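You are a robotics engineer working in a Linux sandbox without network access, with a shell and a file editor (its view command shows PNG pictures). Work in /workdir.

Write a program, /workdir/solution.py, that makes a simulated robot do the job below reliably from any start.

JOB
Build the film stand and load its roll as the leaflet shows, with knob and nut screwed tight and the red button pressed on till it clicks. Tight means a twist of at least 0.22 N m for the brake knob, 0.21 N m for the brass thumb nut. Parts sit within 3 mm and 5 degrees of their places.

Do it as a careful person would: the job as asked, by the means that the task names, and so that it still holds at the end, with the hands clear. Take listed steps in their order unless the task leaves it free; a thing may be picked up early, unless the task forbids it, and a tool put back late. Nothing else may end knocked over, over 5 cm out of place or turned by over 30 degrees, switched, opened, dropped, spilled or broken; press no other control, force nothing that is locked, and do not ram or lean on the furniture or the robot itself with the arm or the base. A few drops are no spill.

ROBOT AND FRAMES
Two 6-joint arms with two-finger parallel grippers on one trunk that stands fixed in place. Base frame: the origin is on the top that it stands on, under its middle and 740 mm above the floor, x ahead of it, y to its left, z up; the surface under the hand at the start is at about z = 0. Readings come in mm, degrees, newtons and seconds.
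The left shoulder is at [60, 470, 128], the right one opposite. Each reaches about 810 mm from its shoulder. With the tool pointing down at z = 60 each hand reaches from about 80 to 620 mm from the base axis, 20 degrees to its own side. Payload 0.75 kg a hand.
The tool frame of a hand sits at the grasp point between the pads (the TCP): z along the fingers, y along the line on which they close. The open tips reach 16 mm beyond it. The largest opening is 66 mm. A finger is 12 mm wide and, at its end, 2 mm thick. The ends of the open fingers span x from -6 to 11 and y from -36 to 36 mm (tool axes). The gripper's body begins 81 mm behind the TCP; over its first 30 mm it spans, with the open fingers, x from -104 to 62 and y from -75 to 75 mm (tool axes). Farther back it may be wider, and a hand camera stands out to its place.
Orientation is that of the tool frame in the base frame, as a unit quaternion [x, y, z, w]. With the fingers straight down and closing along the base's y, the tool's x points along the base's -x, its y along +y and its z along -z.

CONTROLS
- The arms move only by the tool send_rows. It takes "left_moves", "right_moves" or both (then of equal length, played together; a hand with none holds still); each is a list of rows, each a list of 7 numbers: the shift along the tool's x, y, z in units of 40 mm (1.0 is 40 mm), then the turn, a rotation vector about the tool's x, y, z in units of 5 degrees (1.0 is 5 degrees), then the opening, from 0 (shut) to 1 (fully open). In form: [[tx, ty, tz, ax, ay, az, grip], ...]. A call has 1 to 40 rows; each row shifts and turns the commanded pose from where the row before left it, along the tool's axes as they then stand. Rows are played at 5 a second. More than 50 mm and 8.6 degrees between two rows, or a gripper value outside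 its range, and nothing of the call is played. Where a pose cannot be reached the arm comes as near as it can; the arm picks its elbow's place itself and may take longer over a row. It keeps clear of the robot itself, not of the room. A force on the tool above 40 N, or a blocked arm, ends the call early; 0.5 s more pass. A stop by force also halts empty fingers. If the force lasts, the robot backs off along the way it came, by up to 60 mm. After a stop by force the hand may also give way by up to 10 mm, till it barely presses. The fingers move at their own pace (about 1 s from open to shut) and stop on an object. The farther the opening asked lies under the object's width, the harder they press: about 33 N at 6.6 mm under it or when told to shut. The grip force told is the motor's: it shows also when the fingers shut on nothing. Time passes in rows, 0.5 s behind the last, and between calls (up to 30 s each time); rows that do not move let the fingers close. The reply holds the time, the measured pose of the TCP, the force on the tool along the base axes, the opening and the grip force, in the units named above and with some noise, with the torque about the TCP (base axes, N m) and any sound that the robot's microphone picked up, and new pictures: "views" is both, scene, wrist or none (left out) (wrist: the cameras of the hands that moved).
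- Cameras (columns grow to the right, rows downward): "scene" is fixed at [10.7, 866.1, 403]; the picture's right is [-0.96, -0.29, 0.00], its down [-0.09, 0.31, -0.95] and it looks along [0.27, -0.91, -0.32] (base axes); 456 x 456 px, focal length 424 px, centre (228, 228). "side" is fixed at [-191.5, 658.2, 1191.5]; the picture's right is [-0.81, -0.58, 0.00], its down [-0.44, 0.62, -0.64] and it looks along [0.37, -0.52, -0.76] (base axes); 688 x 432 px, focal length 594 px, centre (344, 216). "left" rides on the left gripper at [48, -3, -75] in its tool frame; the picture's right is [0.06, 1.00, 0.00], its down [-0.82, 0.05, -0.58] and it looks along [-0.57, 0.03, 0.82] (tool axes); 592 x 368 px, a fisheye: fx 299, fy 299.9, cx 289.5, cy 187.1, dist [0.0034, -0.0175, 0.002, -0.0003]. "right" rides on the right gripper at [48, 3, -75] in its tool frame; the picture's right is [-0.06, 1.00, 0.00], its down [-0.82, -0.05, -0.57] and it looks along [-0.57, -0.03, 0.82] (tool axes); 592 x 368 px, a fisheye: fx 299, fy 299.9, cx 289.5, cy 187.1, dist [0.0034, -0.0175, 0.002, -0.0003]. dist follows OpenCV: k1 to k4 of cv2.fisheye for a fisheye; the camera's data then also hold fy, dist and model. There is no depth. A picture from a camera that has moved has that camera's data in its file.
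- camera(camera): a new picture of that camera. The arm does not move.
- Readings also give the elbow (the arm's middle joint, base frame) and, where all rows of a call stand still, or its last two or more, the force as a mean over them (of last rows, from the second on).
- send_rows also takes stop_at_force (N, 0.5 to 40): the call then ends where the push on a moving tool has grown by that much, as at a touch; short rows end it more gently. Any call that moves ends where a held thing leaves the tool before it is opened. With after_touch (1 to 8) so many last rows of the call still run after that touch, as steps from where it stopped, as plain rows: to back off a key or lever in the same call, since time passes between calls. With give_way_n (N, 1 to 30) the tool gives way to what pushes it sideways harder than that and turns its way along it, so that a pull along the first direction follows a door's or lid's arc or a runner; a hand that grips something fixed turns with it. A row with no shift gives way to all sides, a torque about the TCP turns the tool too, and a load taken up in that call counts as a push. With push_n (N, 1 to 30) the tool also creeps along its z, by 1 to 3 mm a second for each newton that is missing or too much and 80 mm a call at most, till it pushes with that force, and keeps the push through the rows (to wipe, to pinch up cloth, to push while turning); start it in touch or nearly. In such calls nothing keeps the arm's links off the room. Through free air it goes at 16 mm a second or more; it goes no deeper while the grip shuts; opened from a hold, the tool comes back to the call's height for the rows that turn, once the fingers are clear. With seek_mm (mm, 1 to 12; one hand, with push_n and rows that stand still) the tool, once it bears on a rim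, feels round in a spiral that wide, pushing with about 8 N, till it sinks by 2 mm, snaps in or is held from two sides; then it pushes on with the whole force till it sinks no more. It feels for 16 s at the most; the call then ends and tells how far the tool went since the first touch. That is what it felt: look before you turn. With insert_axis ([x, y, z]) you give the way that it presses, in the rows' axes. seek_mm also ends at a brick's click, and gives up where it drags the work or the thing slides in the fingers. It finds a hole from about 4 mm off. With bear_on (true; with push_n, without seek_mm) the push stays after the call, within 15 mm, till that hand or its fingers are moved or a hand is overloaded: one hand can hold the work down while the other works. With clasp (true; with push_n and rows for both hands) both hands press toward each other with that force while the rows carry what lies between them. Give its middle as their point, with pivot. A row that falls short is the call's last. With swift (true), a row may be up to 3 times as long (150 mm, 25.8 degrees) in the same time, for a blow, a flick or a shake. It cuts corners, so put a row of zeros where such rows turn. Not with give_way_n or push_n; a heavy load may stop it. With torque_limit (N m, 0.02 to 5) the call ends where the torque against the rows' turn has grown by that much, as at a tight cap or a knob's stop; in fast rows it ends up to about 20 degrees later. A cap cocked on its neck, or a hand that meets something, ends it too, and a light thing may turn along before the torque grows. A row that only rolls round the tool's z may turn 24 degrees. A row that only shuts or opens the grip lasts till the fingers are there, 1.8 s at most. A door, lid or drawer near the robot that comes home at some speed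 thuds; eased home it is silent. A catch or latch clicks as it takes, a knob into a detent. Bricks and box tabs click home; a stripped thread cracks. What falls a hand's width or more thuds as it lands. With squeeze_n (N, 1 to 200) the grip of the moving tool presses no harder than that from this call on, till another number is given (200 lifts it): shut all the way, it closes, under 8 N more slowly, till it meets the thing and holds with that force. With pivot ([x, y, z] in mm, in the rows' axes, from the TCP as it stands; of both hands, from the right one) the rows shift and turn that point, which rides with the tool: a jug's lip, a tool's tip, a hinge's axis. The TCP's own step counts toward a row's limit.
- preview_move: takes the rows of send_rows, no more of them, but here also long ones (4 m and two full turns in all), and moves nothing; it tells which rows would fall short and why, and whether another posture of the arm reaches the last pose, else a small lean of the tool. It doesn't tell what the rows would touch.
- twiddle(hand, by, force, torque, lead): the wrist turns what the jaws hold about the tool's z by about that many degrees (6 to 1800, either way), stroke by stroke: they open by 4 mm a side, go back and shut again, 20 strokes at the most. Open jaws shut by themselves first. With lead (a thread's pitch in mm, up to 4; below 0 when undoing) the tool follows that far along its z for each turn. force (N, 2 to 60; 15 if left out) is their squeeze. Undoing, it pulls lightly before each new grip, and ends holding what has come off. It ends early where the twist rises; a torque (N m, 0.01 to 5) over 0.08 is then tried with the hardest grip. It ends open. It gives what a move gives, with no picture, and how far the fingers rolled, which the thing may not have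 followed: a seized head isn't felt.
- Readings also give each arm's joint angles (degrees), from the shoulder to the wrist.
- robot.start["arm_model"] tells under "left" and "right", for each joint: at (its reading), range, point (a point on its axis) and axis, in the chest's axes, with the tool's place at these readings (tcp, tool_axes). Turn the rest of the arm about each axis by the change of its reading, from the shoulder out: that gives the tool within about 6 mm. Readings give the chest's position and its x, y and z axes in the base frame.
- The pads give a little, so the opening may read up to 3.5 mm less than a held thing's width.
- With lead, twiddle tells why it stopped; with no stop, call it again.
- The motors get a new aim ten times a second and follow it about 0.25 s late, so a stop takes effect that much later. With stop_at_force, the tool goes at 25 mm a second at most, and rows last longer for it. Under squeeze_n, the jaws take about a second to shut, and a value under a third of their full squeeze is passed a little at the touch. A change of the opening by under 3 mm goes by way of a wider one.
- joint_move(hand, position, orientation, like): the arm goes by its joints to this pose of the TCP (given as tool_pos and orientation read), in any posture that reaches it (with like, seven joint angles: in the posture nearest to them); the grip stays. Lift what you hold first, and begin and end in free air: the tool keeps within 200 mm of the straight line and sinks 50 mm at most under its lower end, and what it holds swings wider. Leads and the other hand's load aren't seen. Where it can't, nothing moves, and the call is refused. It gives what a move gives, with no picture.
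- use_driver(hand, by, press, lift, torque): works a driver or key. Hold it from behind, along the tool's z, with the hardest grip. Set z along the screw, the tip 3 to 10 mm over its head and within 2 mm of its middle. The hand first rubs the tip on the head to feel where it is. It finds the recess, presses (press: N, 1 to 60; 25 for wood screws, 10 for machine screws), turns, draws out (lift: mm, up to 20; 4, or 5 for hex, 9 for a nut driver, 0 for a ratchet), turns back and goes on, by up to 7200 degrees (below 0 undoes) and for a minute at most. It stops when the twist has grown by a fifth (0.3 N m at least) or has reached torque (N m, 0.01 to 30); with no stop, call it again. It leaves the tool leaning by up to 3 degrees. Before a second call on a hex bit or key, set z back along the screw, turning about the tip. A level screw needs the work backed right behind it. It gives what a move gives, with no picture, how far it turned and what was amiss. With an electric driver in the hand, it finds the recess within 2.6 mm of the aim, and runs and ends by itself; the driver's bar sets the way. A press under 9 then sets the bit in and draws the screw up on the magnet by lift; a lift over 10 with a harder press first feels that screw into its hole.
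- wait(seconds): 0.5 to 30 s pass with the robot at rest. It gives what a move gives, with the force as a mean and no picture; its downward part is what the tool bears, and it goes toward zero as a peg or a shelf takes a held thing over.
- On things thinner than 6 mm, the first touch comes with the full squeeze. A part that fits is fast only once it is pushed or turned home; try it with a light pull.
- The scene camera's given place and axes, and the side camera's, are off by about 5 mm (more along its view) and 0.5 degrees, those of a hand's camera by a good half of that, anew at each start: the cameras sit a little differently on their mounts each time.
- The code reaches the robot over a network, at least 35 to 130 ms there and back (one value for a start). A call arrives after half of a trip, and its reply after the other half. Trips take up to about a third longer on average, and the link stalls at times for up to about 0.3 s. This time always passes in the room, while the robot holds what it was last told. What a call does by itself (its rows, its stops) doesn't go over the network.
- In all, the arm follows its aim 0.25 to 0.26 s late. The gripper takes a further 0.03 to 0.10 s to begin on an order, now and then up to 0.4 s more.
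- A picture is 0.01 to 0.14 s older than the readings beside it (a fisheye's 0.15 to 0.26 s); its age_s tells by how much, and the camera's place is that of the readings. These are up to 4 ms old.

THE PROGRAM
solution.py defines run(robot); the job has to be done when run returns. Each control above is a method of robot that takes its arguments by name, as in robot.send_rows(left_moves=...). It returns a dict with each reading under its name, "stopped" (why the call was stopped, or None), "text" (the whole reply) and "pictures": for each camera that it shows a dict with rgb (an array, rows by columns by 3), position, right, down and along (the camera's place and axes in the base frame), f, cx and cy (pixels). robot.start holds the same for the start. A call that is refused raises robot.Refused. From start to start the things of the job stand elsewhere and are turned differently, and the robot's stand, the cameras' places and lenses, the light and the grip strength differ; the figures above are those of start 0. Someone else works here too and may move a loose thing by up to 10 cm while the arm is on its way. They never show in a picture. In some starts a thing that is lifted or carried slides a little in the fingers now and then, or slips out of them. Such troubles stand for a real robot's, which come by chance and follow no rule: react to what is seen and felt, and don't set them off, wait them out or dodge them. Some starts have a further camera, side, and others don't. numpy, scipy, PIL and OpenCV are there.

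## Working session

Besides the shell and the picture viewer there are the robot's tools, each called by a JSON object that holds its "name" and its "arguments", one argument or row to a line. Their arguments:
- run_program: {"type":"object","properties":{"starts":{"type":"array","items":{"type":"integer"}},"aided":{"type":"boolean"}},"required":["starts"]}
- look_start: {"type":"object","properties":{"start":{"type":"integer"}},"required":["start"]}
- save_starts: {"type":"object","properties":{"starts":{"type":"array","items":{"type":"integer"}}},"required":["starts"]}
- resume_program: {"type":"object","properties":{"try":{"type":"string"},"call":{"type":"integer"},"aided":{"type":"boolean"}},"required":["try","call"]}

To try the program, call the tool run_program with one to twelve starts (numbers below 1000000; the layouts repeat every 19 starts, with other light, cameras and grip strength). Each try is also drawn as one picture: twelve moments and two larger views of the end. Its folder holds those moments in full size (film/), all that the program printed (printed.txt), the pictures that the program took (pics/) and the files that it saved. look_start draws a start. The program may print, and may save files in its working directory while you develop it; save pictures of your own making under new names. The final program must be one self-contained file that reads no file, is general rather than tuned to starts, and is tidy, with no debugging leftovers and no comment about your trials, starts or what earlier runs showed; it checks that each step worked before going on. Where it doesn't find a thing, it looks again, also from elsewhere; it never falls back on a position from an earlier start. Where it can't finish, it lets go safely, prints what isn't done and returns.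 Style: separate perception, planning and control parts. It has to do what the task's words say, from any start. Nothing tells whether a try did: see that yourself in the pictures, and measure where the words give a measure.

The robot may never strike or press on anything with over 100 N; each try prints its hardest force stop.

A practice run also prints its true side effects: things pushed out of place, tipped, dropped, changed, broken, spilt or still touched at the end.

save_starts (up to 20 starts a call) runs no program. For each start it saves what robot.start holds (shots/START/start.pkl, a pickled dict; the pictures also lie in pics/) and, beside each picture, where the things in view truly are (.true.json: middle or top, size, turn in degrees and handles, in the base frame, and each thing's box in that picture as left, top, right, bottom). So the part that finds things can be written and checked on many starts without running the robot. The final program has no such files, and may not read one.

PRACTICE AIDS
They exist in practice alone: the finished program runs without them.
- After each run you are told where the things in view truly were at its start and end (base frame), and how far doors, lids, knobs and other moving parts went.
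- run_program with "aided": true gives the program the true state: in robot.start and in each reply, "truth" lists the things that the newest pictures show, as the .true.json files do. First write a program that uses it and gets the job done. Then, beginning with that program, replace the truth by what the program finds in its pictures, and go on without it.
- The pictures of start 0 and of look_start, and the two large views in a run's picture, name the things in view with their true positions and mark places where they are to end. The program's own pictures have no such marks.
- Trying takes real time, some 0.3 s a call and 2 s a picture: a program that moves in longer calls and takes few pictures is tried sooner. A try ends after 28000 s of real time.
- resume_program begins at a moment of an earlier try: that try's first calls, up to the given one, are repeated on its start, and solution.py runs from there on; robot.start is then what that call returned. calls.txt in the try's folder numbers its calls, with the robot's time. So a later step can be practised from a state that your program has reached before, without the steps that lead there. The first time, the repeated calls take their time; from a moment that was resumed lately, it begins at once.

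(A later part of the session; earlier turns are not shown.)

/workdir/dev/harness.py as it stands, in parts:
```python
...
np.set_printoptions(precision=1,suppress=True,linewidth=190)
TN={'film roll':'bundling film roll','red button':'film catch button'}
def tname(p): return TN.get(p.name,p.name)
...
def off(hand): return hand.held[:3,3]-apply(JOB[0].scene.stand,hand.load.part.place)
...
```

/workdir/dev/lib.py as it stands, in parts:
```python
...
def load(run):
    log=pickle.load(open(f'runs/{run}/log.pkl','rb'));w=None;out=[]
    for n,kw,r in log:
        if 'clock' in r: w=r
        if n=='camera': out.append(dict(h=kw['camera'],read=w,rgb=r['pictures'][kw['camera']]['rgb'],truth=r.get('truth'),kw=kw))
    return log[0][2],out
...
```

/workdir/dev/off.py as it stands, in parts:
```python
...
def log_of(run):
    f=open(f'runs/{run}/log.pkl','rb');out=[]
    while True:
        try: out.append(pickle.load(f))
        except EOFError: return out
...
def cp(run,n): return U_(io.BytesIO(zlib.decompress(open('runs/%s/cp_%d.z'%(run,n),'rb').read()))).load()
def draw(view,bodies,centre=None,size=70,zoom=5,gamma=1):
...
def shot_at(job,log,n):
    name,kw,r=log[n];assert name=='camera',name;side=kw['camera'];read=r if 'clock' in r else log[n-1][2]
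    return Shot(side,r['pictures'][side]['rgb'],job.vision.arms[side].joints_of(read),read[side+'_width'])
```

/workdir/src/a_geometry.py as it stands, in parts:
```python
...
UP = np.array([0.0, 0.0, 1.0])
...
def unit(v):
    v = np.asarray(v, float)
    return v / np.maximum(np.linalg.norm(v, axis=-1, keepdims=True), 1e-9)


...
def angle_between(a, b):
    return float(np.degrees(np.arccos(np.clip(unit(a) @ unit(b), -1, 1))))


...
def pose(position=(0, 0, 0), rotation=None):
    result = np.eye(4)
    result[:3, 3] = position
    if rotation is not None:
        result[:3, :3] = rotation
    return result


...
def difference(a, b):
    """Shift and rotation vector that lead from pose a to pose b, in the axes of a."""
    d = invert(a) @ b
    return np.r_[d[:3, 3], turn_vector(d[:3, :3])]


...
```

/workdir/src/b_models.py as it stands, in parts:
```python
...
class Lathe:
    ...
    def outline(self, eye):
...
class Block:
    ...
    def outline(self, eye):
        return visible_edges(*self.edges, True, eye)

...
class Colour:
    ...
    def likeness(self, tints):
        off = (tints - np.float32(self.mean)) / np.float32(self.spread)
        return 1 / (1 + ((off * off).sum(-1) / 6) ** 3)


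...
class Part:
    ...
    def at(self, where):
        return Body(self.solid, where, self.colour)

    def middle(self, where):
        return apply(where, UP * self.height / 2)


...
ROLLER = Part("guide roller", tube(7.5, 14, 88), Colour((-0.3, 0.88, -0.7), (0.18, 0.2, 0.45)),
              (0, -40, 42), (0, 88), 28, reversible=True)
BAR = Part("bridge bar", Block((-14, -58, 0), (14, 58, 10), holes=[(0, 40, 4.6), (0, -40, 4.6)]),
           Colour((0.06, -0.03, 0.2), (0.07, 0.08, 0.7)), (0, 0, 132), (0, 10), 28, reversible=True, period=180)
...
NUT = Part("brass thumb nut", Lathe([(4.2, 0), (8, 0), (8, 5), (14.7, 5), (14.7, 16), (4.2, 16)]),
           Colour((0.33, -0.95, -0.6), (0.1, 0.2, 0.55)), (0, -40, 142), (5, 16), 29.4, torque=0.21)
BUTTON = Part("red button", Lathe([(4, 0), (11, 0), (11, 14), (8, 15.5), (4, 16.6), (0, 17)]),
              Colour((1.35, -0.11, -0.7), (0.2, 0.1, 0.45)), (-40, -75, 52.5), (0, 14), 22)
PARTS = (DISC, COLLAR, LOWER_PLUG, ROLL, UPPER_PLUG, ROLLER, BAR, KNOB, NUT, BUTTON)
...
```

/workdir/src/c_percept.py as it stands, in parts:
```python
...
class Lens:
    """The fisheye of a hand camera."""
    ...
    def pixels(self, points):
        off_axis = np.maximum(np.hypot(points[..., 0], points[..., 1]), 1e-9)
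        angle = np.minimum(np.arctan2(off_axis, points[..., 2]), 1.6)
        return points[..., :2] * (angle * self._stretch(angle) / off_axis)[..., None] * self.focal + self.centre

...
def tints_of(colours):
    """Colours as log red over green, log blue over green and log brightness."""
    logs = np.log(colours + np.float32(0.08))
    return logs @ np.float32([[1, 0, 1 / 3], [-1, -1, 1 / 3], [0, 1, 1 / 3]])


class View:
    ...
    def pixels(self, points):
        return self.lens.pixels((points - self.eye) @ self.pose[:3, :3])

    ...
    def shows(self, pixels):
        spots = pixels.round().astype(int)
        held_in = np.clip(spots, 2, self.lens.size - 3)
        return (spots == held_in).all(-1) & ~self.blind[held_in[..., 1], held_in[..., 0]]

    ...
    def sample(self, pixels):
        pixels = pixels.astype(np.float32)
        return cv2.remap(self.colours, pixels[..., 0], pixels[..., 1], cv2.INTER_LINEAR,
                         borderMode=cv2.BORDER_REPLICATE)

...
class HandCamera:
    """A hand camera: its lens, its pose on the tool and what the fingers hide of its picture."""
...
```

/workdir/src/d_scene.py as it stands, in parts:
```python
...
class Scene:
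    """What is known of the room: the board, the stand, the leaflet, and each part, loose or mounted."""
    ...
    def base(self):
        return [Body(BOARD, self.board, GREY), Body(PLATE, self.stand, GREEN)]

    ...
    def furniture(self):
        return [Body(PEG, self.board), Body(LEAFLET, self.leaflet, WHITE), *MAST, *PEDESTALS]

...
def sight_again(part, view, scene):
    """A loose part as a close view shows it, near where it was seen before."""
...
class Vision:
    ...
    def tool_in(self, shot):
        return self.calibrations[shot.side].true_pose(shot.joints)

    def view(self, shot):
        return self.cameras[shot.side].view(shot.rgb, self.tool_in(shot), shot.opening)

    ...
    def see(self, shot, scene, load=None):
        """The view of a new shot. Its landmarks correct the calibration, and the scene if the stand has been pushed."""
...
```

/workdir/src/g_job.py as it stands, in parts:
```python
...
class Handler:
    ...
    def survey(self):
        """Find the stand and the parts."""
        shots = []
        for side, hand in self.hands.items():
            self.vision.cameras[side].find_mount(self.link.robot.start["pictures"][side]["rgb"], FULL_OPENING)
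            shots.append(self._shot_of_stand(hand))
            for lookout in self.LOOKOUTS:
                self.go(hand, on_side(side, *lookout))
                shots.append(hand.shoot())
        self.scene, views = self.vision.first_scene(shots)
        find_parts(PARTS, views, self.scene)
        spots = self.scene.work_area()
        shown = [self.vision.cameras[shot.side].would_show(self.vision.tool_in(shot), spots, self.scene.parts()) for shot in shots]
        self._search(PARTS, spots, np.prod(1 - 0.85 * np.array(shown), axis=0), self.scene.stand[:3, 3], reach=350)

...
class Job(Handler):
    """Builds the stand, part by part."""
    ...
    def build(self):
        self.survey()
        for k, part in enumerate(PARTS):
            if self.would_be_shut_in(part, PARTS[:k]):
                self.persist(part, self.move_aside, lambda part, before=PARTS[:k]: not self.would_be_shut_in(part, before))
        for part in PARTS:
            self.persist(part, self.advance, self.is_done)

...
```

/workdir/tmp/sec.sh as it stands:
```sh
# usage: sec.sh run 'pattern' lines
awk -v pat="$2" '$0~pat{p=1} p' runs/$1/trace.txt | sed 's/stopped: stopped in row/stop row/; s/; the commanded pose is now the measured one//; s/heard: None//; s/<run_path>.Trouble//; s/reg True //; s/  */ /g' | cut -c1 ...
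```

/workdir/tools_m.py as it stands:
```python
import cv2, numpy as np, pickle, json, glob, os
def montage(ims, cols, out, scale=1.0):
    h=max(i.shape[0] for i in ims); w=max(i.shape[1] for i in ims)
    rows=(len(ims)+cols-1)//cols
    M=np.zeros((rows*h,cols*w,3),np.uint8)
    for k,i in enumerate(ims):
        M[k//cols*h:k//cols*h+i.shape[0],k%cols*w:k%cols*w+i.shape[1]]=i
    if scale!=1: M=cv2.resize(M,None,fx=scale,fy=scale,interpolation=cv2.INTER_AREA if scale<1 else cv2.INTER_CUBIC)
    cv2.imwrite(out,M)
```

```bash
cd /workdir && sh tmp/sec.sh 021_start9 'advance guide roller' 24 170; echo; sh tmp/sec.sh 021_start10 'advance lower core' 24 170;  sh tmp/sec.sh 021_start10 'advance bridge' 9 170; echo; sh tmp/sec.sh 021_start15 'advance brass' 32 170; echo; sh tmp/sec.sh 021_start14 'advance brass' 26 170
```

```text
CP 163 advance guide roller t 349.0 cpu 90 16:00:38
 plan right b-12 h49 c0.8 
 find_parts n166 guide roller [147.8 111.6 51.5] t36
 close_in n166 REPLAN guide roller [147.8 111.6 51.5] t36 true ([141.0, 83.0, 44.0], 0, 99.0)
CP 166 advance guide roller t 355.3 cpu 93 16:00:49
 plan right b12 h49 c1.6 
 find_parts n169 guide roller [146.9 127.2 39.3] t43
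 close_in n169 REPLAN guide roller [146.9 127.2 39.3] t43 true ([141.0, 83.0, 44.0], 0, 99.0)
CP 169 advance guide roller t 361.7 cpu 96 16:00:59
 plan right b12 h38 c1.7 
 find_parts n172 guide roller MISSING
 close_in n172 REPLAN guide roller MISSING true ([141.0, 83.0, 44.0], 0, 99.0)
CP 172 advance guide roller t 368.4 cpu 100 16:01:11
 find_parts n176 guide roller [153.6 79.6 42.2] t19
CP 176 advance guide roller t 381.2 cpu 101 16:01:26
 plan right b-12 h49 c1.2 
 find_parts n180 guide roller [127.3 100.6 46.8] t25
 close_in n180 REPLAN guide roller [127.3 100.6 46.8] t25 true ([141.0, 83.0, 44.0], 0, 99.0)
CP 180 advance guide roller t 395.4 cpu 104 16:01:45
 plan right b-12 h49 c1.2 
 find_parts n183 guide roller MISSING
 close_in n183 REPLAN guide roller MISSING true ([141.0, 83.0, 44.0], 0, 99.0)
CP 183 advance guide roller t 402.6 cpu 107 16:01:56
 find_parts n186 guide roller [138.9 85.9 43.5] t0

CP 79 advance lower core plug t 155.0 cpu 46 15:55:23
 plan left b0 h18 c3.2 
 close_in n83 ok lower core plug [174.4 92.1 22. ] t21 true ([173.0, 94.0, 21.0], 21, 50.0)
 grip n87 w 35.2/37.4 miss [ 0.4 0.3 -1.4]
 fit_load n91 0.71 b-0 h17 moved [-0.3 -0.1 1.4 0. 0.2 0. ] true ([353.0, 42.0, 178.0], 0, 169.0)
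 settle n95 miss [ 1.1 1.1 -2.1]
 enter n96 True off [ 0.8 -1. 103.8] fit 117.2 F [ 14.3 -24.1 5. ]
 [97 send_rows stop row 11 (left hand): the force on the tool passed its limit at 56 N (the readings are from after the stop) ]
RECOVER n97 : stopped in row 11 (left hand): the force on the tool passed its limit at 56 N (the readings are from after the stop)
 fit_load n102 0.74 b-2 h17 moved [-0.6 0. 0.3 -0. 2.4 -0. ] true ([220.0, 2.0, 57.0], 3, 153.0)
 release n104 [-135.6 -40. -21.6] [ 0.1 -1.8 7.2]
CP 107 advance lower core plug t 212.1 cpu 51 15:56:58
 plan left b0 h18 c2.8 
 close_in n110 ok lower core plug [218.5 -1.1 23.6] t0 true ([217.0, 1.0, 24.0], 0, 153.0)
 grip n114 w 35.0/37.4 miss [-2.2 0.1 -1.7]
 fit_load n118 0.75 b-0 h17 moved [ 0.2 -0. 0.6 -0.1 0. 0. ] true ([354.0, 40.0, 173.0], 0, -178.0)
 settle n121 miss [-0.3 0.3 -1. ]
 enter n122 True off [ 0.5 0.4 105.7] fit 117.2 F [ 13.6 -22.1 5.2]
 release n123 [ 0. -0.2 22.9] [ 1.1 -2.1 4.1]
CP 126 advance lower core plug t 244.5 cpu 53 15:57:48
 find_on_rod n128 [ 0.5 -0. -0. 0. ] true ([353.0, 41.0, 46.0], 0, 179.0)
CP 128 advance film roll t 245.6 cpu 53 15:57:52
 plan right b-24 h52 c2.3 
 close_in n132 ok film roll [ 517.4 -295.6 47.2] t13 true ([515.0, -295.0, 46.0], 13, -103.0)
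CP 209 advance bridge bar t 396.1 cpu 74 16:02:19
RECOVER n209 : there is no way to take it
CP 212 advance bridge bar t 401.6 cpu 75 16:02:25
 find_parts n215 bridge bar [ 221.5 -346.2 11.4] t39
CP 215 advance bridge bar t 410.7 cpu 79 16:02:38
RECOVER n215 : there is no way to take it
CP 218 advance bridge bar t 418.6 cpu 80 16:02:47
 find_parts n221 bridge bar [ 221.4 -346.4 12. ] t40
CP 221 advance bridge bar t 423.3 cpu 83 16:02:56

CP 364 advance brass thumb nut t 695.0 cpu 102 16:12:18
 plan right b0 h10 c1.5 
 close_in n368 REPLAN brass thumb nut [ 448.5 -109.1 18.1] t8 true ([448.0, -116.0, 20.0], 0, 152.0)
CP 368 advance brass thumb nut t 705.7 cpu 103 16:12:28
 plan right b0 h12 c1.5 
 close_in n371 REPLAN brass thumb nut [ 448.1 -110.5 19.9] t0 true ([448.0, -116.0, 20.0], 0, 152.0)
CP 371 advance brass thumb nut t 709.2 cpu 103 16:12:34
 plan right b0 h11 c1.5 
 close_in n374 REPLAN brass thumb nut [ 448.7 -109.3 18. ] t8 true ([448.0, -116.0, 20.0], 0, 152.0)
CP 374 advance brass thumb nut t 712.6 cpu 104 16:12:38
 plan right b0 h12 c1.5 
 close_in n377 REPLAN brass thumb nut [ 448.1 -110.7 19.8] t0 true ([448.0, -116.0, 20.0], 0, 152.0)
CP 377 advance brass thumb nut t 716.0 cpu 105 16:12:43
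 plan right b0 h11 c1.5 
 close_in n380 REPLAN brass thumb nut [ 448.5 -109. 17.6] t9 true ([448.0, -116.0, 20.0], 0, 152.0)
CP 380 advance brass thumb nut t 719.4 cpu 105 16:12:48
 plan right b0 h14 c1.7 
 close_in n383 REPLAN brass thumb nut [ 448.2 -110.7 19.7] t0 true ([448.0, -116.0, 20.0], 0, 152.0)
CP 383 advance brass thumb nut t 723.0 cpu 106 16:12:53
 plan right b0 h11 c1.5 
 close_in n386 REPLAN brass thumb nut [ 448.6 -109.3 18.1] t8 true ([448.0, -116.0, 20.0], 0, 152.0)
CP 386 advance brass thumb nut t 726.5 cpu 107 16:12:58
 plan right b0 h12 c1.5 
 close_in n389 REPLAN brass thumb nut [ 448. -110.6 19.8] t0 true ([448.0, -116.0, 20.0], 0, 152.0)
CP 389 advance brass thumb nut t 730.0 cpu 107 16:13:03
 plan right b0 h11 c1.5 
 close_in n392 REPLAN brass thumb nut [ 448.5 -109.2 17.9] t9 true ([448.0, -116.0, 20.0], 0, 152.0)
CP 392 advance brass thumb nut t 733.3 cpu 108 16:13:08
 plan right b0 h14 c1.6 
 close_in n395 REPLAN brass thumb nut [ 448.1 -110.6 19.8] t0 true ([448.0, -116.0, 20.0], 0, 152.0)
CP 395 advance brass thumb nut t 737.0 cpu 109 16:13:13
 plan right b0 h11 c1.5 

CP 357 advance brass thumb nut t 702.9 cpu 80 16:12:26
 plan right b0 h10 c1.4 
 close_in n361 ok brass thumb nut [ 418.2 -146.2 19.8] t0 true ([418.0, -146.0, 20.0], 0, -45.0)
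 grip n365 w 29.0/29.4 miss [0. 0.2 0.3]
 fit_load n369 0.75 b-16 h12 moved [ 1.7 -0.2 -3. 0. 15.5 -0. ] true ([350.0, -37.0, 174.0], 0, 0.0)
 fit_load n372 0.73 b-15 h12 moved [ 0.3 0. -0.2 -0. -0.8 0. ] true ([349.0, -41.0, 170.0], 15, -45.0)
 settle n378 miss [-3.6 2.3 -0.8]
 bear_down n380 8 z 168.7 F [ -7.3 -11.5 -2.9]
 fit_load n382 0.70 b-15 h12 moved [-0.1 -0. 0.1 0.1 0.5 -0. ] true ([347.0, -42.0, 158.0], 15, -45.0)
 set_on n382 True off [-2.1 0.4 5.5] tilt 0.7 F [ -6.4 -11.7 -1.8]
 release n382 [-2.1 0.4 5.5] [ -6.4 -11.7 -1.8]
 [384 send_rows stopped: None heard: thud]
CP 385 advance brass thumb nut t 750.3 cpu 82 16:13:33
 find_on_rod n387 None true ([232.0, -55.0, 20.0], 180, -99.0)
 find_on_rod n390 None true ([232.0, -55.0, 20.0], 180, -99.0)
 find_on_rod n393 None true ([232.0, -55.0, 20.0], 180, -99.0)
 find_on_rod n396 None true ([232.0, -55.0, 20.0], 180, -99.0)
RECOVER n396 : it does not show on its rod
CP 398 advance brass thumb nut t 764.0 cpu 83 16:13:52
 find_parts n401 brass thumb nut [232.6 -54.1 20. ] t180
CP 401 advance brass thumb nut t 768.5 cpu 84 16:13:58
 plan left b-135 h4 c8.0 STOP [221. 8.9 26.7]
 close_in n405 ok brass thumb nut [233.2 -54.3 20.2] t180 true ([232.0, -55.0, 20.0], 180, -99.0)
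 grip n409 w 28.8/29.4 miss [-0.4 -0.3 0.8]
 fit_load n413 0.85 b-135 h4 moved [-0.9 -0.1 -1.3 0.1 -0.1 -0. ] true ([219.0, 2.0, 60.0], 90, -14.0)
 release n415 [-134.3 50. -114.9] [1.3 0.2 8.2]
```

```bash
cd /workdir && cat > tmp/v3.py <<'E'
exec(open('dev/off.py').read())
ims=[]
job=cp('021_start9',163);log=log_of('021_start9');sc=job.scene
v=job.vision.see(shot_at(job,log,166),sc);w=sc.loose[ROLLER]
s=sight_again(ROLLER,v,sc);print(v.registered,s.support,s.count,ROLLER.middle(s.pose),s.pose[:3,2],ROLLER.middle(w),w[:3,2])
ims+=[draw(v,[ROLLER.at(w)]+sc.base()+sc.furniture()),draw(v,[ROLLER.at(s.pose)])]
job=cp('021_start10',215);log=log_of('021_start10');sc=job.scene
v=job.vision.see(shot_at(job,log,215),sc);w=sc.loose[BAR];print(w, [t for t in log[215][2]['truth'] if 'bar' in t['name']])
ims+=[draw(v,[]),draw(v,[BAR.at(w)],BAR.middle(w),120,3)]
montage(ims,2,'tmp/v2.png')
E
python3 tmp/v3.py
```

```text
True 0.5537484656172083 139 [138.87  85.31  43.88] [-0. -0.  1.] [139.02  84.81  44.38] [-0.  0.  1.]
[[  -0.14   -0.99    0.08  221.12]
 [   0.76   -0.16   -0.63 -343.04]
 [   0.63   -0.02    0.77    7.5 ]
 [   0.      0.      0.      1.  ]] [{'name': 'bridge bar', 'centre': [218.0, -342.0, 13.0], 'size': [116.0, 28.0, 10.0], 'yaw': -171.0, 'tilt': 20, 'foot_top_z': [0.0, 26.0]}]
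```

View /workdir/tmp/v2.png

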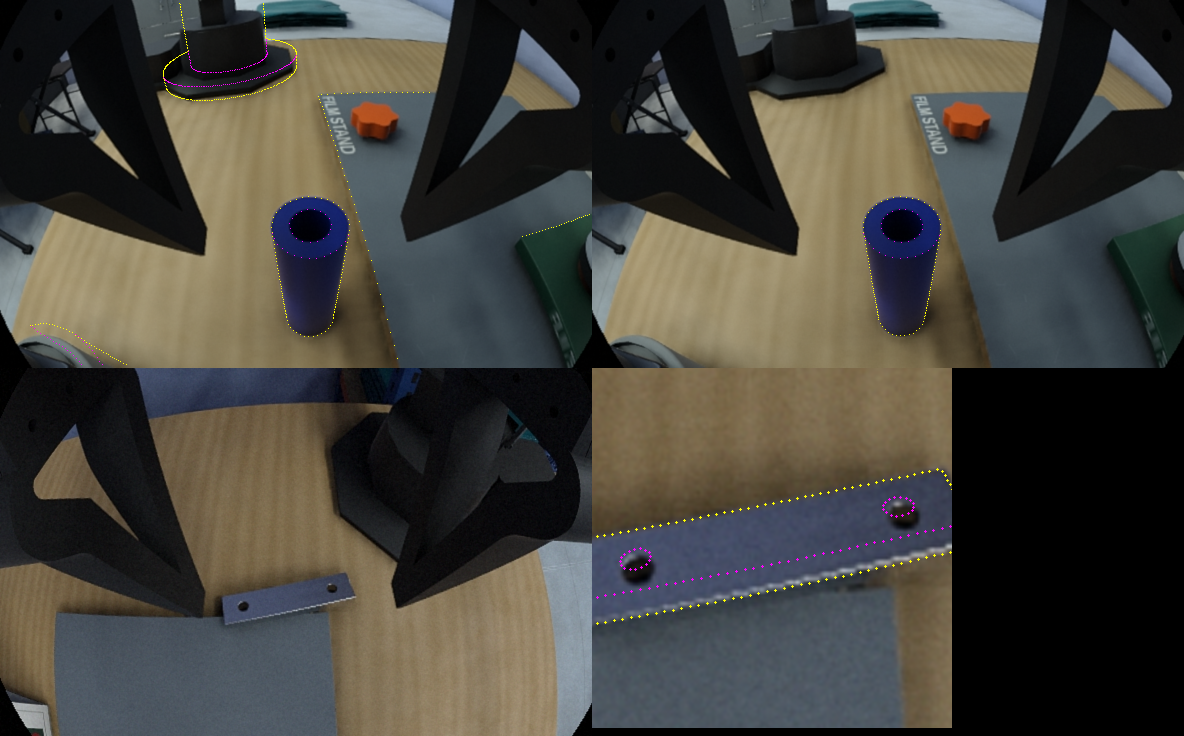

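```bash
cd /workdir && mkdir -p data && cp -r src bak/src_4 && cat > dev/harvest.py <<'E'
# usage: harvest.py SRC_DIR RUN... : replays logs with the source that made them, saves the fits' inputs
import sys,pickle,glob,io,zlib
for _f in sorted(glob.glob(sys.argv[1]+'/*.py')): exec(compile(open(_f).read(),_f,'exec'))
TN={'film roll':'bundling film roll','red button':'film catch button'}
class Done(BaseException): pass
class Fake:
    class Refused(Exception): pass
    def __init__(s,run): s.f=open(f'runs/{run}/log.pkl','rb');s.start=pickle.load(s.f)[2];s.n=0;s.truth={}
    def __getattr__(s,name):
        def f(**kw):
            try: nm,k,r=pickle.load(s.f)
            except EOFError: raise Done
            if nm!=name: print('diverged',s.n,nm,name);raise Done
            s.n+=1
            for t in r.get('truth') or []: s.truth[t['name']]=t
            return r
        return f
def pack_scene(sc): return dict(board=sc.board,stand=sc.stand,leaflet=sc.leaflet,loose={p.name:w for p,w in sc.loose.items()},mounted={p.name:w for p,w in sc.mounted.items()})
for run in sys.argv[2:]:
    robot=Fake(run);job=Job(robot);out=[];last={}
    see0=job.vision.see
    def see(shot,scene,load=None):
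        v=see0(shot,scene,load);c=job.vision.cameras[shot.side]
        last.update(n=robot.n,side=shot.side,jpg=zlib.compress(shot.rgb.tobytes(),1),shape=shot.rgb.shape,opening=shot.opening,tool=job.vision.tool_in(shot),mount=c.mount,grey=c.grey,
                    pic={k:x for k,x in robot.start['pictures'][shot.side].items() if k!='rgb'},scene=pack_scene(scene),truth=dict(robot.truth),reg=v.registered,run=run);return v
    job.vision.see=see
    def wrap(name,info):
        f=globals().setdefault('raw_'+name,globals()[name])
        def g(*a):
            r=f(*a);out.append({**last,'kind':name,**info(r,*a)});return r
        globals()[name]=g
    wrap('fit_load',lambda r,l,v,t,s:dict(part=l.part.name,load=l.pose,width=l.width,result=r[0].pose,support=r[1]))
    wrap('find_on_rod',lambda r,p,v,s:dict(part=p.name,result=r))
    ci=job.close_in
    def close_in(part,plan):
        r=ci(part,plan);out.append({**last,'kind':'close_in','part':part.name,'result':job.scene.loose.get(part)});return r
    job.close_in=close_in
    try: job.build()
    except (Done,Trouble) as e: print(run,'end',repr(e))
    pickle.dump(out,open(f'data/{run}.pkl','wb'));print(run,robot.n,len(out),flush=True)
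E
export OMP_NUM_THREADS=1 OPENBLAS_NUM_THREADS=1; (python3 dev/harvest.py bak/src_4 021_start{3,4,8,9,10,12,14,15} > tmp/h1.txt 2>&1 &) ; timeout 560 python3 dev/harvest.py bak/src_3 020_start{0,1,2,5,6,7,11,13} > tmp/h2.txt 2>&1; grep -v ": " tmp/h1.txt tmp/h2.txt
```

```text
tmp/h1.txt:021_start3 584 59
tmp/h1.txt:021_start4 551 54
tmp/h1.txt:021_start8 554 56
tmp/h1.txt:021_start9 end Trouble('no way on was found with the guide roller')
tmp/h1.txt:021_start9 404 43
tmp/h2.txt:020_start0 537 50
tmp/h2.txt:020_start1 587 57
tmp/h2.txt:020_start2 538 53
tmp/h2.txt:020_start5 end Trouble('no way on was found with the brass thumb nut')
tmp/h2.txt:020_start5 644 42
tmp/h2.txt:020_start6 567 51
```

```bash
cd /workdir; ps aux | grep harvest | head -3; grep -v ": " tmp/h1.txt tmp/h2.txt; ls -la data
```

```text
agent     6038  0.0  0.0   4320  2684 ?        S    17:05   0:00 grep harvest
tmp/h1.txt:021_start3 584 59
tmp/h1.txt:021_start4 551 54
tmp/h1.txt:021_start8 554 56
tmp/h1.txt:021_start9 end Trouble('no way on was found with the guide roller')
tmp/h1.txt:021_start9 404 43
tmp/h1.txt:021_start10 end Trouble('no way on was found with the bridge bar')
tmp/h1.txt:021_start10 266 22
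tmp/h1.txt:021_start12 564 58
tmp/h1.txt:021_start14 606 66
tmp/h1.txt:021_start15 end Trouble('no way on was found with the brass thumb nut')
tmp/h1.txt:021_start15 705 66
tmp/h2.txt:020_start0 537 50
tmp/h2.txt:020_start1 587 57
tmp/h2.txt:020_start2 538 53
tmp/h2.txt:020_start5 end Trouble('no way on was found with the brass thumb nut')
tmp/h2.txt:020_start5 644 42
tmp/h2.txt:020_start6 567 51
total 275176
drwxr-xr-x  2 agent agent     4096 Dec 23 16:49 .
drwxr-xr-x 11 agent agent     4096 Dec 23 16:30 ..
-rw-r--r--  1 agent agent 22534547 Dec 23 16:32 020_start0.pkl
-rw-r--r--  1 agent agent 23911010 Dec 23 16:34 020_start1.pkl
-rw-r--r--  1 agent agent 21031083 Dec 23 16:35 020_start2.pkl
-rw-r--r--  1 agent agent 15771246 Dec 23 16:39 020_start5.pkl
-rw-r--r--  1 agent agent 19715847 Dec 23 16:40 020_start6.pkl
-rw-r--r--  1 agent agent  9285784 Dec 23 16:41 021_start10.pkl
-rw-r--r--  1 agent agent 26108853 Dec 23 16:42 021_start12.pkl
-rw-r--r--  1 agent agent 25406108 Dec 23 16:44 021_start14.pkl
-rw-r--r--  1 agent agent 27829889 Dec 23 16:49 021_start15.pkl
-rw-r--r--  1 agent agent 24921829 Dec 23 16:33 021_start3.pkl
-rw-r--r--  1 agent agent 25249872 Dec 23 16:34 021_start4.pkl
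-rw-r--r--  1 agent agent 25005419 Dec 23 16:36 021_start8.pkl
-rw-r--r--  1 agent agent 14974095 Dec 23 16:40 021_start9.pkl
```

```bash
cd /workdir; export OMP_NUM_THREADS=1 OPENBLAS_NUM_THREADS=1; (nohup python3 dev/harvest.py bak/src_3 020_start{7,11,13} > tmp/h2.txt 2>&1 &); cat > dev/ds.py <<'E'
exec(open('dev/off.py').read())
PN={p.name:p for p in PARTS};TN={'film roll':'bundling film roll','red button':'film catch button'}
_L={}
def entries(kinds=None,parts=None,runs='*'):
    for f in sorted(glob.glob('data/%s.pkl'%runs)):
        for e in pickle.load(open(f,'rb')):
            if (not kinds or e['kind'] in kinds) and (not parts or PN[e['part']] in parts): yield e
def unpack(e):
    rgb=np.frombuffer(zlib.decompress(e['jpg']),np.uint8).reshape(e['shape']);k=(e['run'],e['side'])
    if k not in _L:
        _L.clear() if len(_L)>3 else 0
        c=HandCamera.__new__(HandCamera);c.lens=Lens({**e['pic'],'rgb':rgb});c.mount=e['mount'];c.grey=e['grey'];_L[k]=c
    s=e['scene'];sc=Scene(s['stand']);sc.board=s['board'];sc.leaflet=s['leaflet']
    sc.loose={PN[n]:w for n,w in s['loose'].items()};sc.mounted={PN[n]:w for n,w in s['mounted'].items()}
    return PN[e['part']],_L[k].view(rgb,e['tool'],e['opening']),sc,e['truth'].get(TN.get(e['part'],e['part']))
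E
cat > tmp/v4.py <<'E'
exec(open('dev/ds.py').read())
ims=[]
for e in entries(['fit_load'],[NUT]):
    p,v,sc,t=unpack(e);w=e['tool']@e['result']
    im=draw(v,[],p.middle(w),100,2,gamma=.7);im2=draw(v,[p.at(w)],p.middle(w),100,2,gamma=.7)
    cv2.putText(im,'%s %d'%(e['run'][2:].replace('start',''),e['n']),(2,12),0,.4,(255,255,255));cv2.putText(im2,'%.2f t%.0f/%d'%(e['support'],angle_between(w[:3,2],UP),t['tilt']),(2,12),0,.4,(255,255,255))
    ims+=[im,im2]
print(len(ims));montage(ims[:48],8,'tmp/v2.png')
E
python3 tmp/v4.py
```

```text
48
```

View /workdir/tmp/v2.png

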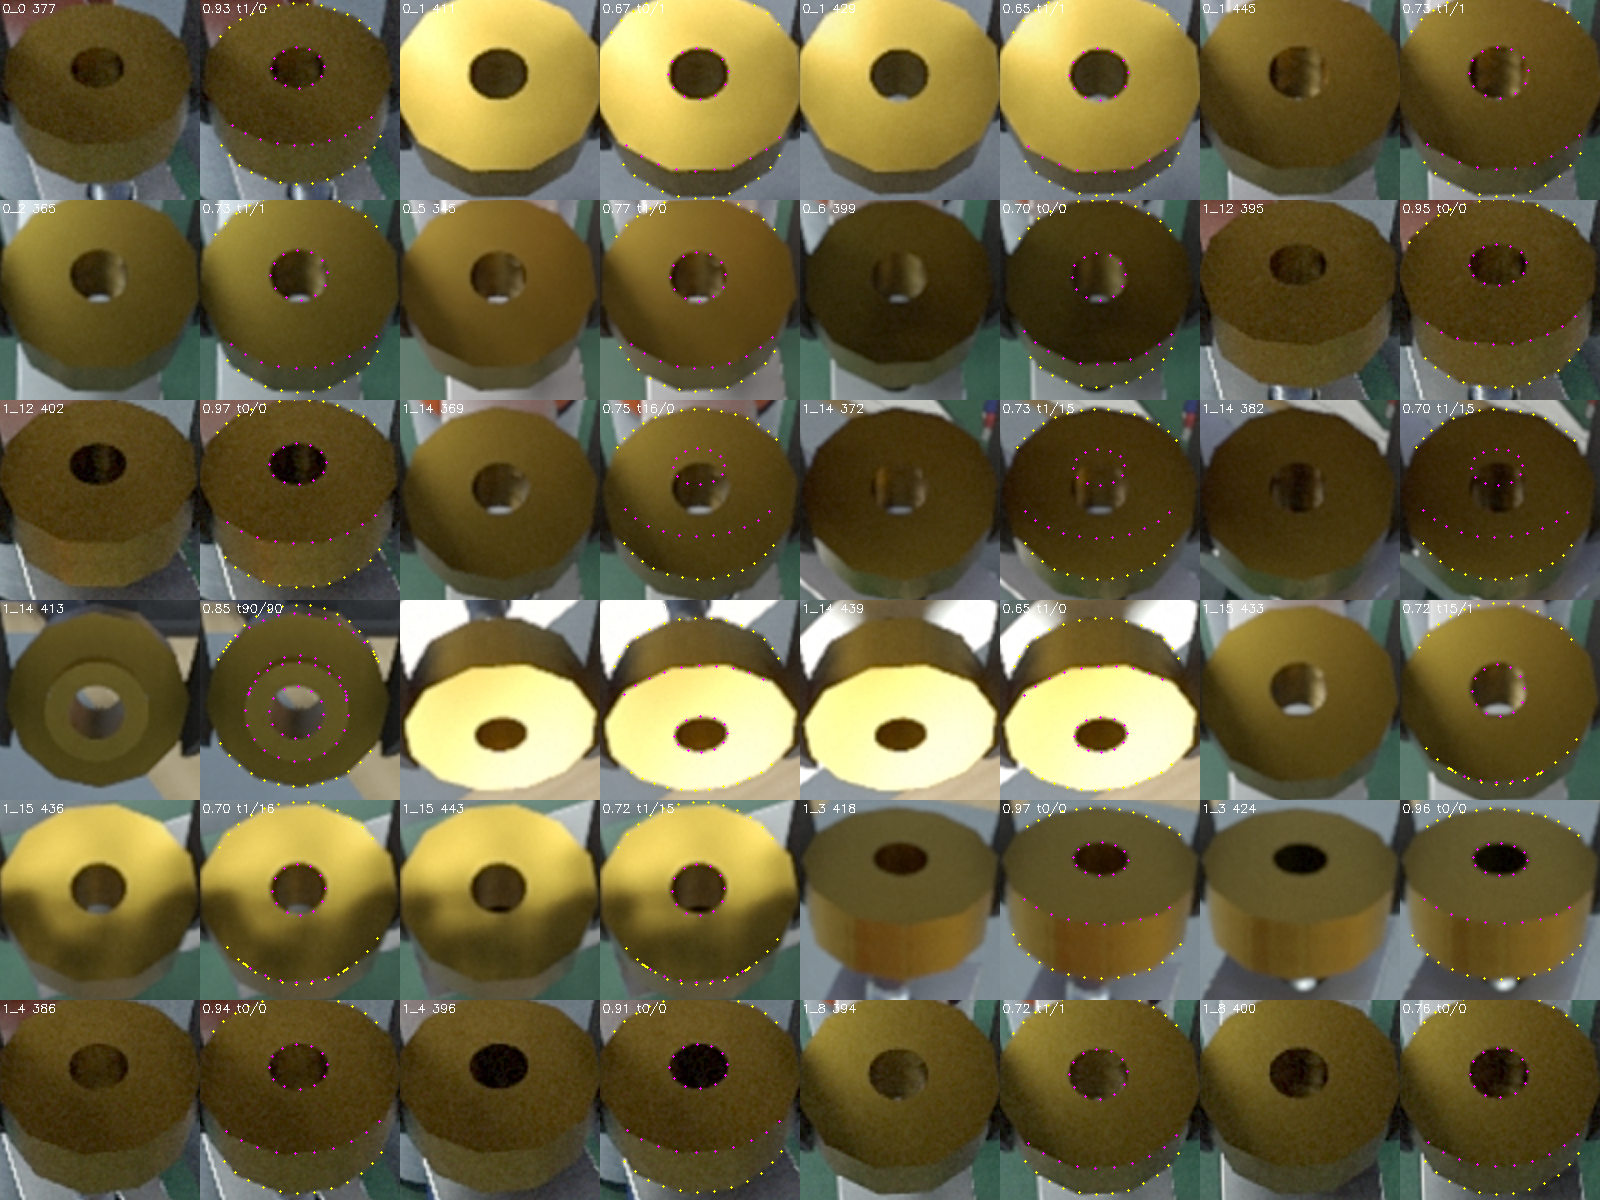

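```bash
cd /workdir && cat > tmp/v5.py <<'E'
exec(open('dev/ds.py').read())
import collections
C=collections.defaultdict(list)
for e in entries(['fit_load','close_in']):
    p,v,sc,t=unpack(e)
    if e['kind']=='fit_load':
        w=e['tool']@e['result'];d=difference(e['load'],e['result']);tl=angle_between(w[:3,2],UP)
        if t and (abs(tl-t['tilt'])>3.5 and abs(180-tl-t['tilt'])>3.5 or np.linalg.norm(d[3:])>4 or e['support']<.66): print(e['run'],e['n'],p.name,'s%.2f'%e['support'],'est %.0f true %d'%(tl,t['tilt']),d)
    else:
        w=sc.loose[p]
        if not t or np.linalg.norm(p.middle(w)-t['centre'])>14: continue
        if e['result'] is not None and np.linalg.norm(p.middle(e['result'])-p.middle(w))<6: w=e['result']
    o=p.at(w).outline(v.eye);o=o[o.silhouette];px=v.pixels(o.points);al=unit(v.pixels(o.points+.1*o.tangents)-px);n=al[:,::-1]*[1,-1];k=v.shows(px)
    if k.sum()<10: continue
    T=tints_of(v.sample((px+3.5*n)[k][None])[0]);C[p].append((e['run'][2:].replace('start',''),e['n'],e['kind'][0],np.median(T,0),p.colour.likeness(T).mean(),T))
pickle.dump({p.name:v for p,v in C.items()},open('tmp/colours.pkl','wb'))
for p in PARTS:
    T=np.concatenate([c[5] for c in C[p]]);print(p.name,p.colour,'\n  pct',np.percentile(T,[3,15,50,85,97],axis=0).T.round(2).tolist())
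    for c in sorted(C[p],key=lambda c:c[4])[:4]: print('    ',*c[:4],'%.2f'%c[4])
E
python3 tmp/v5.py
```

```text
020_start1 429 brass thumb nut s0.65 est 1 true 1 [-0.62 -0.02 -1.56  0.08 -1.26  0.  ]
020_start2 506 red button s0.80 est 15 true 1 [-1.88 -0.13  2.53  0.21 15.24  0.01]
020_start2 510 red button s0.83 est 0 true 16 [ 0.08  0.03 -0.52 -0.   -0.21  0.  ]
021_start12 119 film roll s0.64 est 0 true 0 [-0.73  0.15 -0.42  0.06  0.29 -0.  ]
021_start12 166 guide roller s0.53 est 1 true 179 [0.9  0.04 1.11 0.01 0.19 0.  ]
021_start12 172 guide roller s0.53 est 1 true 179 [ 0.24  0.05 -0.14 -0.05  0.24  0.  ]
021_start12 542 red button s0.83 est 17 true 0 [-3.07 -0.28  2.2  -0.02 16.35  0.02]
021_start12 545 red button s0.95 est 0 true 15 [-0.06  0.13 -2.81  0.05  0.21 -0.  ]
021_start12 555 red button s0.97 est 0 true 15 [ 0.07 -0.03 -0.35 -0.01 -0.18 -0.  ]
021_start14 369 brass thumb nut s0.75 est 16 true 0 [ 1.74 -0.21 -3.04  0.02 15.53 -0.03]
021_start14 372 brass thumb nut s0.73 est 1 true 15 [ 0.26  0.01 -0.22 -0.02 -0.77  0.  ]
021_start14 382 brass thumb nut s0.70 est 1 true 15 [-0.12 -0.03  0.06  0.05  0.47 -0.  ]
021_start14 430 brass thumb nut s0.66 est 1 true 0 [ 0.24 -0.01 -0.22 -0.04  1.03  0.  ]
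021_start14 439 brass thumb nut s0.65 est 1 true 0 [-0.02  0.01  0.03 -0.09 -0.04 -0.  ]
021_start15 203 bridge bar s0.61 est 1 true 1 [ 0.08 -0.52  2.03 -0.61 -0.08 -0.27]
021_start15 433 brass thumb nut s0.72 est 15 true 1 [  6.23  -0.18  -4.21  -0.18 -15.41  -0.07]
021_start15 436 brass thumb nut s0.70 est 1 true 16 [-0.01 -0.1   0.27 -0.07  0.28 -0.  ]
021_start15 443 brass thumb nut s0.72 est 1 true 15 [-0.13  0.08  0.28 -0.09  0.25 -0.  ]
021_start8 84 collar s0.65 est 1 true 1 [-0.86  0.03  0.59  0.01  0.64  0.  ]
brake disc Colour(mean=(0.58, -0.32, -0.5), spread=(0.07, 0.09, 0.5)) 
  pct [[0.55, 0.58, 0.61, 0.65, 0.69], [-0.38, -0.36, -0.33, -0.27, -0.22], [-1.14, -0.81, -0.39, -0.2, -0.15]]
     0_2 46 f [ 0.62 -0.26 -1.08] 0.87
     0_1 46 f [ 0.62 -0.31 -0.74] 0.92
     1_4 38 c [ 0.66 -0.35 -0.36] 0.93
     1_12 46 f [ 0.6  -0.28 -0.79] 0.93
collar Colour(mean=(0.05, -0.07, 0.25), spread=(0.06, 0.07, 0.5)) 
  pct [[0.01, 0.04, 0.07, 0.09, 0.19], [-0.2, -0.11, -0.08, -0.05, 0.02], [-0.62, -0.1, 0.46, 0.65, 0.74]]
     1_14 70 c [ 0.09 -0.08  0.59] 0.77
     1_14 67 c [ 0.08 -0.08  0.5 ] 0.79
     1_12 58 c [ 0.07 -0.08  0.46] 0.81
     1_3 76 c [ 0.07 -0.08  0.54] 0.82
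lower core plug Colour(mean=(0.01, 0.02, -1.15), spread=(0.07, 0.07, 0.25)) 
  pct [[-0.07, -0.03, 0.0, 0.03, 0.07], [-0.05, -0.02, 0.01, 0.07, 0.12], [-1.72, -1.42, -1.0, -0.77, -0.52]]
     1_14 95 c [ 0.02 -0.04 -0.62] 0.66
     1_9 97 c [ 0.02 -0.03 -0.81] 0.72
     1_10 83 c [ 0.04  0.01 -0.73] 0.74
     0_2 104 f [-0.    0.02 -1.25] 0.74
film roll Colour(mean=(0.06, -0.04, 0.2), spread=(0.07, 0.08, 0.4)) 
  pct [[-0.01, 0.02, 0.06, 0.16, 0.32], [-0.41, -0.11, -0.03, 0.03, 0.07], [-0.52, -0.12, 0.23, 0.56, 0.66]]
     1_12 119 f [ 0.07 -0.03  0.09] 0.64
     1_10 142 f [ 0.07 -0.04  0.02] 0.64
     1_8 130 f [ 0.07 -0.03  0.27] 0.68
     1_4 126 f [ 0.09 -0.05  0.19] 0.69
upper core plug Colour(mean=(0.85, -0.9, -0.2), spread=(0.15, 0.3, 0.4)) 
  pct [[0.56, 0.72, 0.91, 1.01, 1.07], [-1.32, -1.08, -0.76, -0.42, -0.29], [-1.05, -0.7, -0.31, 0.12, 0.39]]
     1_10 164 c [ 0.62 -0.36  0.3 ] 0.40
     1_10 161 c [ 0.64 -0.41  0.29] 0.48
     1_15 147 c [ 0.72 -0.4   0.12] 0.51
     0_1 150 c [ 0.65 -0.41  0.3 ] 0.54
guide roller Colour(mean=(-0.3, 0.88, -0.7), spread=(0.18, 0.2, 0.45)) 
  pct [[-0.45, -0.31, -0.12, 0.09, 0.26], [-0.38, 0.32, 0.67, 0.9, 1.03], [-1.08, -0.78, -0.5, -0.21, 0.18]]
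     1_9 200 c [ 0.25 -0.36 -0.06] 0.09
     1_9 180 c [ 0.26 -0.36 -0.33] 0.15
     1_9 220 c [ 0.24 -0.35  0.19] 0.24
     1_12 166 f [-0.13  0.3  -0.51] 0.30
bridge bar Colour(mean=(0.06, -0.03, 0.2), spread=(0.07, 0.08, 0.7)) 
  pct [[0.0, 0.03, 0.08, 0.13, 0.17], [-0.12, -0.08, -0.04, 0.09, 0.12], [-0.56, -0.14, 0.22, 0.88, 0.97]]
     1_3 229 c [ 0.1  -0.06  0.01] 0.66
     1_12 214 f [ 0.01  0.11 -0.03] 0.78
     1_4 211 f [ 0.03  0.11 -0.02] 0.82
     1_14 198 f [ 0.02  0.1  -0.09] 0.82
brake knob Colour(mean=(0.85, -0.9, -0.2), spread=(0.15, 0.3, 0.4)) 
  pct [[0.7, 0.83, 0.93, 1.02, 1.06], [-1.31, -1.18, -0.83, -0.55, -0.36], [-1.01, -0.72, -0.37, -0.17, -0.02]]
     1_3 279 f [ 0.9  -0.66 -0.53] 0.74
     0_0 222 c [ 0.84 -0.49 -0.11] 0.74
     0_2 219 f [ 1.   -0.65 -0.68] 0.78
     1_14 226 f [ 0.95 -0.89 -0.38] 0.80
brass thumb nut Colour(mean=(0.33, -0.95, -0.6), spread=(0.1, 0.2, 0.55)) 
  pct [[0.11, 0.22, 0.37, 0.41, 0.45], [-1.21, -1.15, -1.05, -0.54, -0.34], [-1.3, -1.0, -0.78, -0.55, 0.46]]
     0_1 411 f [ 0.19 -0.58  0.28] 0.33
     0_1 429 f [ 0.18 -0.51  0.01] 0.36
     1_14 430 f [ 0.19 -0.48 -0.41] 0.36
     1_14 439 f [ 0.21 -0.46 -0.52] 0.40
red button Colour(mean=(1.35, -0.11, -0.7), spread=(0.2, 0.1, 0.45)) 
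  pct [[0.96, 1.21, 1.38, 1.52, 1.6], [-0.17, -0.13, -0.08, -0.01, 0.07], [-1.9, -1.53, -0.96, -0.57, -0.28]]
     0_0 526 f [ 1.23 -0.   -1.74] 0.40
     0_2 506 f [ 1.34 -0.04 -1.47] 0.63
     1_12 542 f [ 1.27 -0.06 -1.43] 0.69
     1_8 45 f [ 1.44 -0.03 -1.32] 0.71
```

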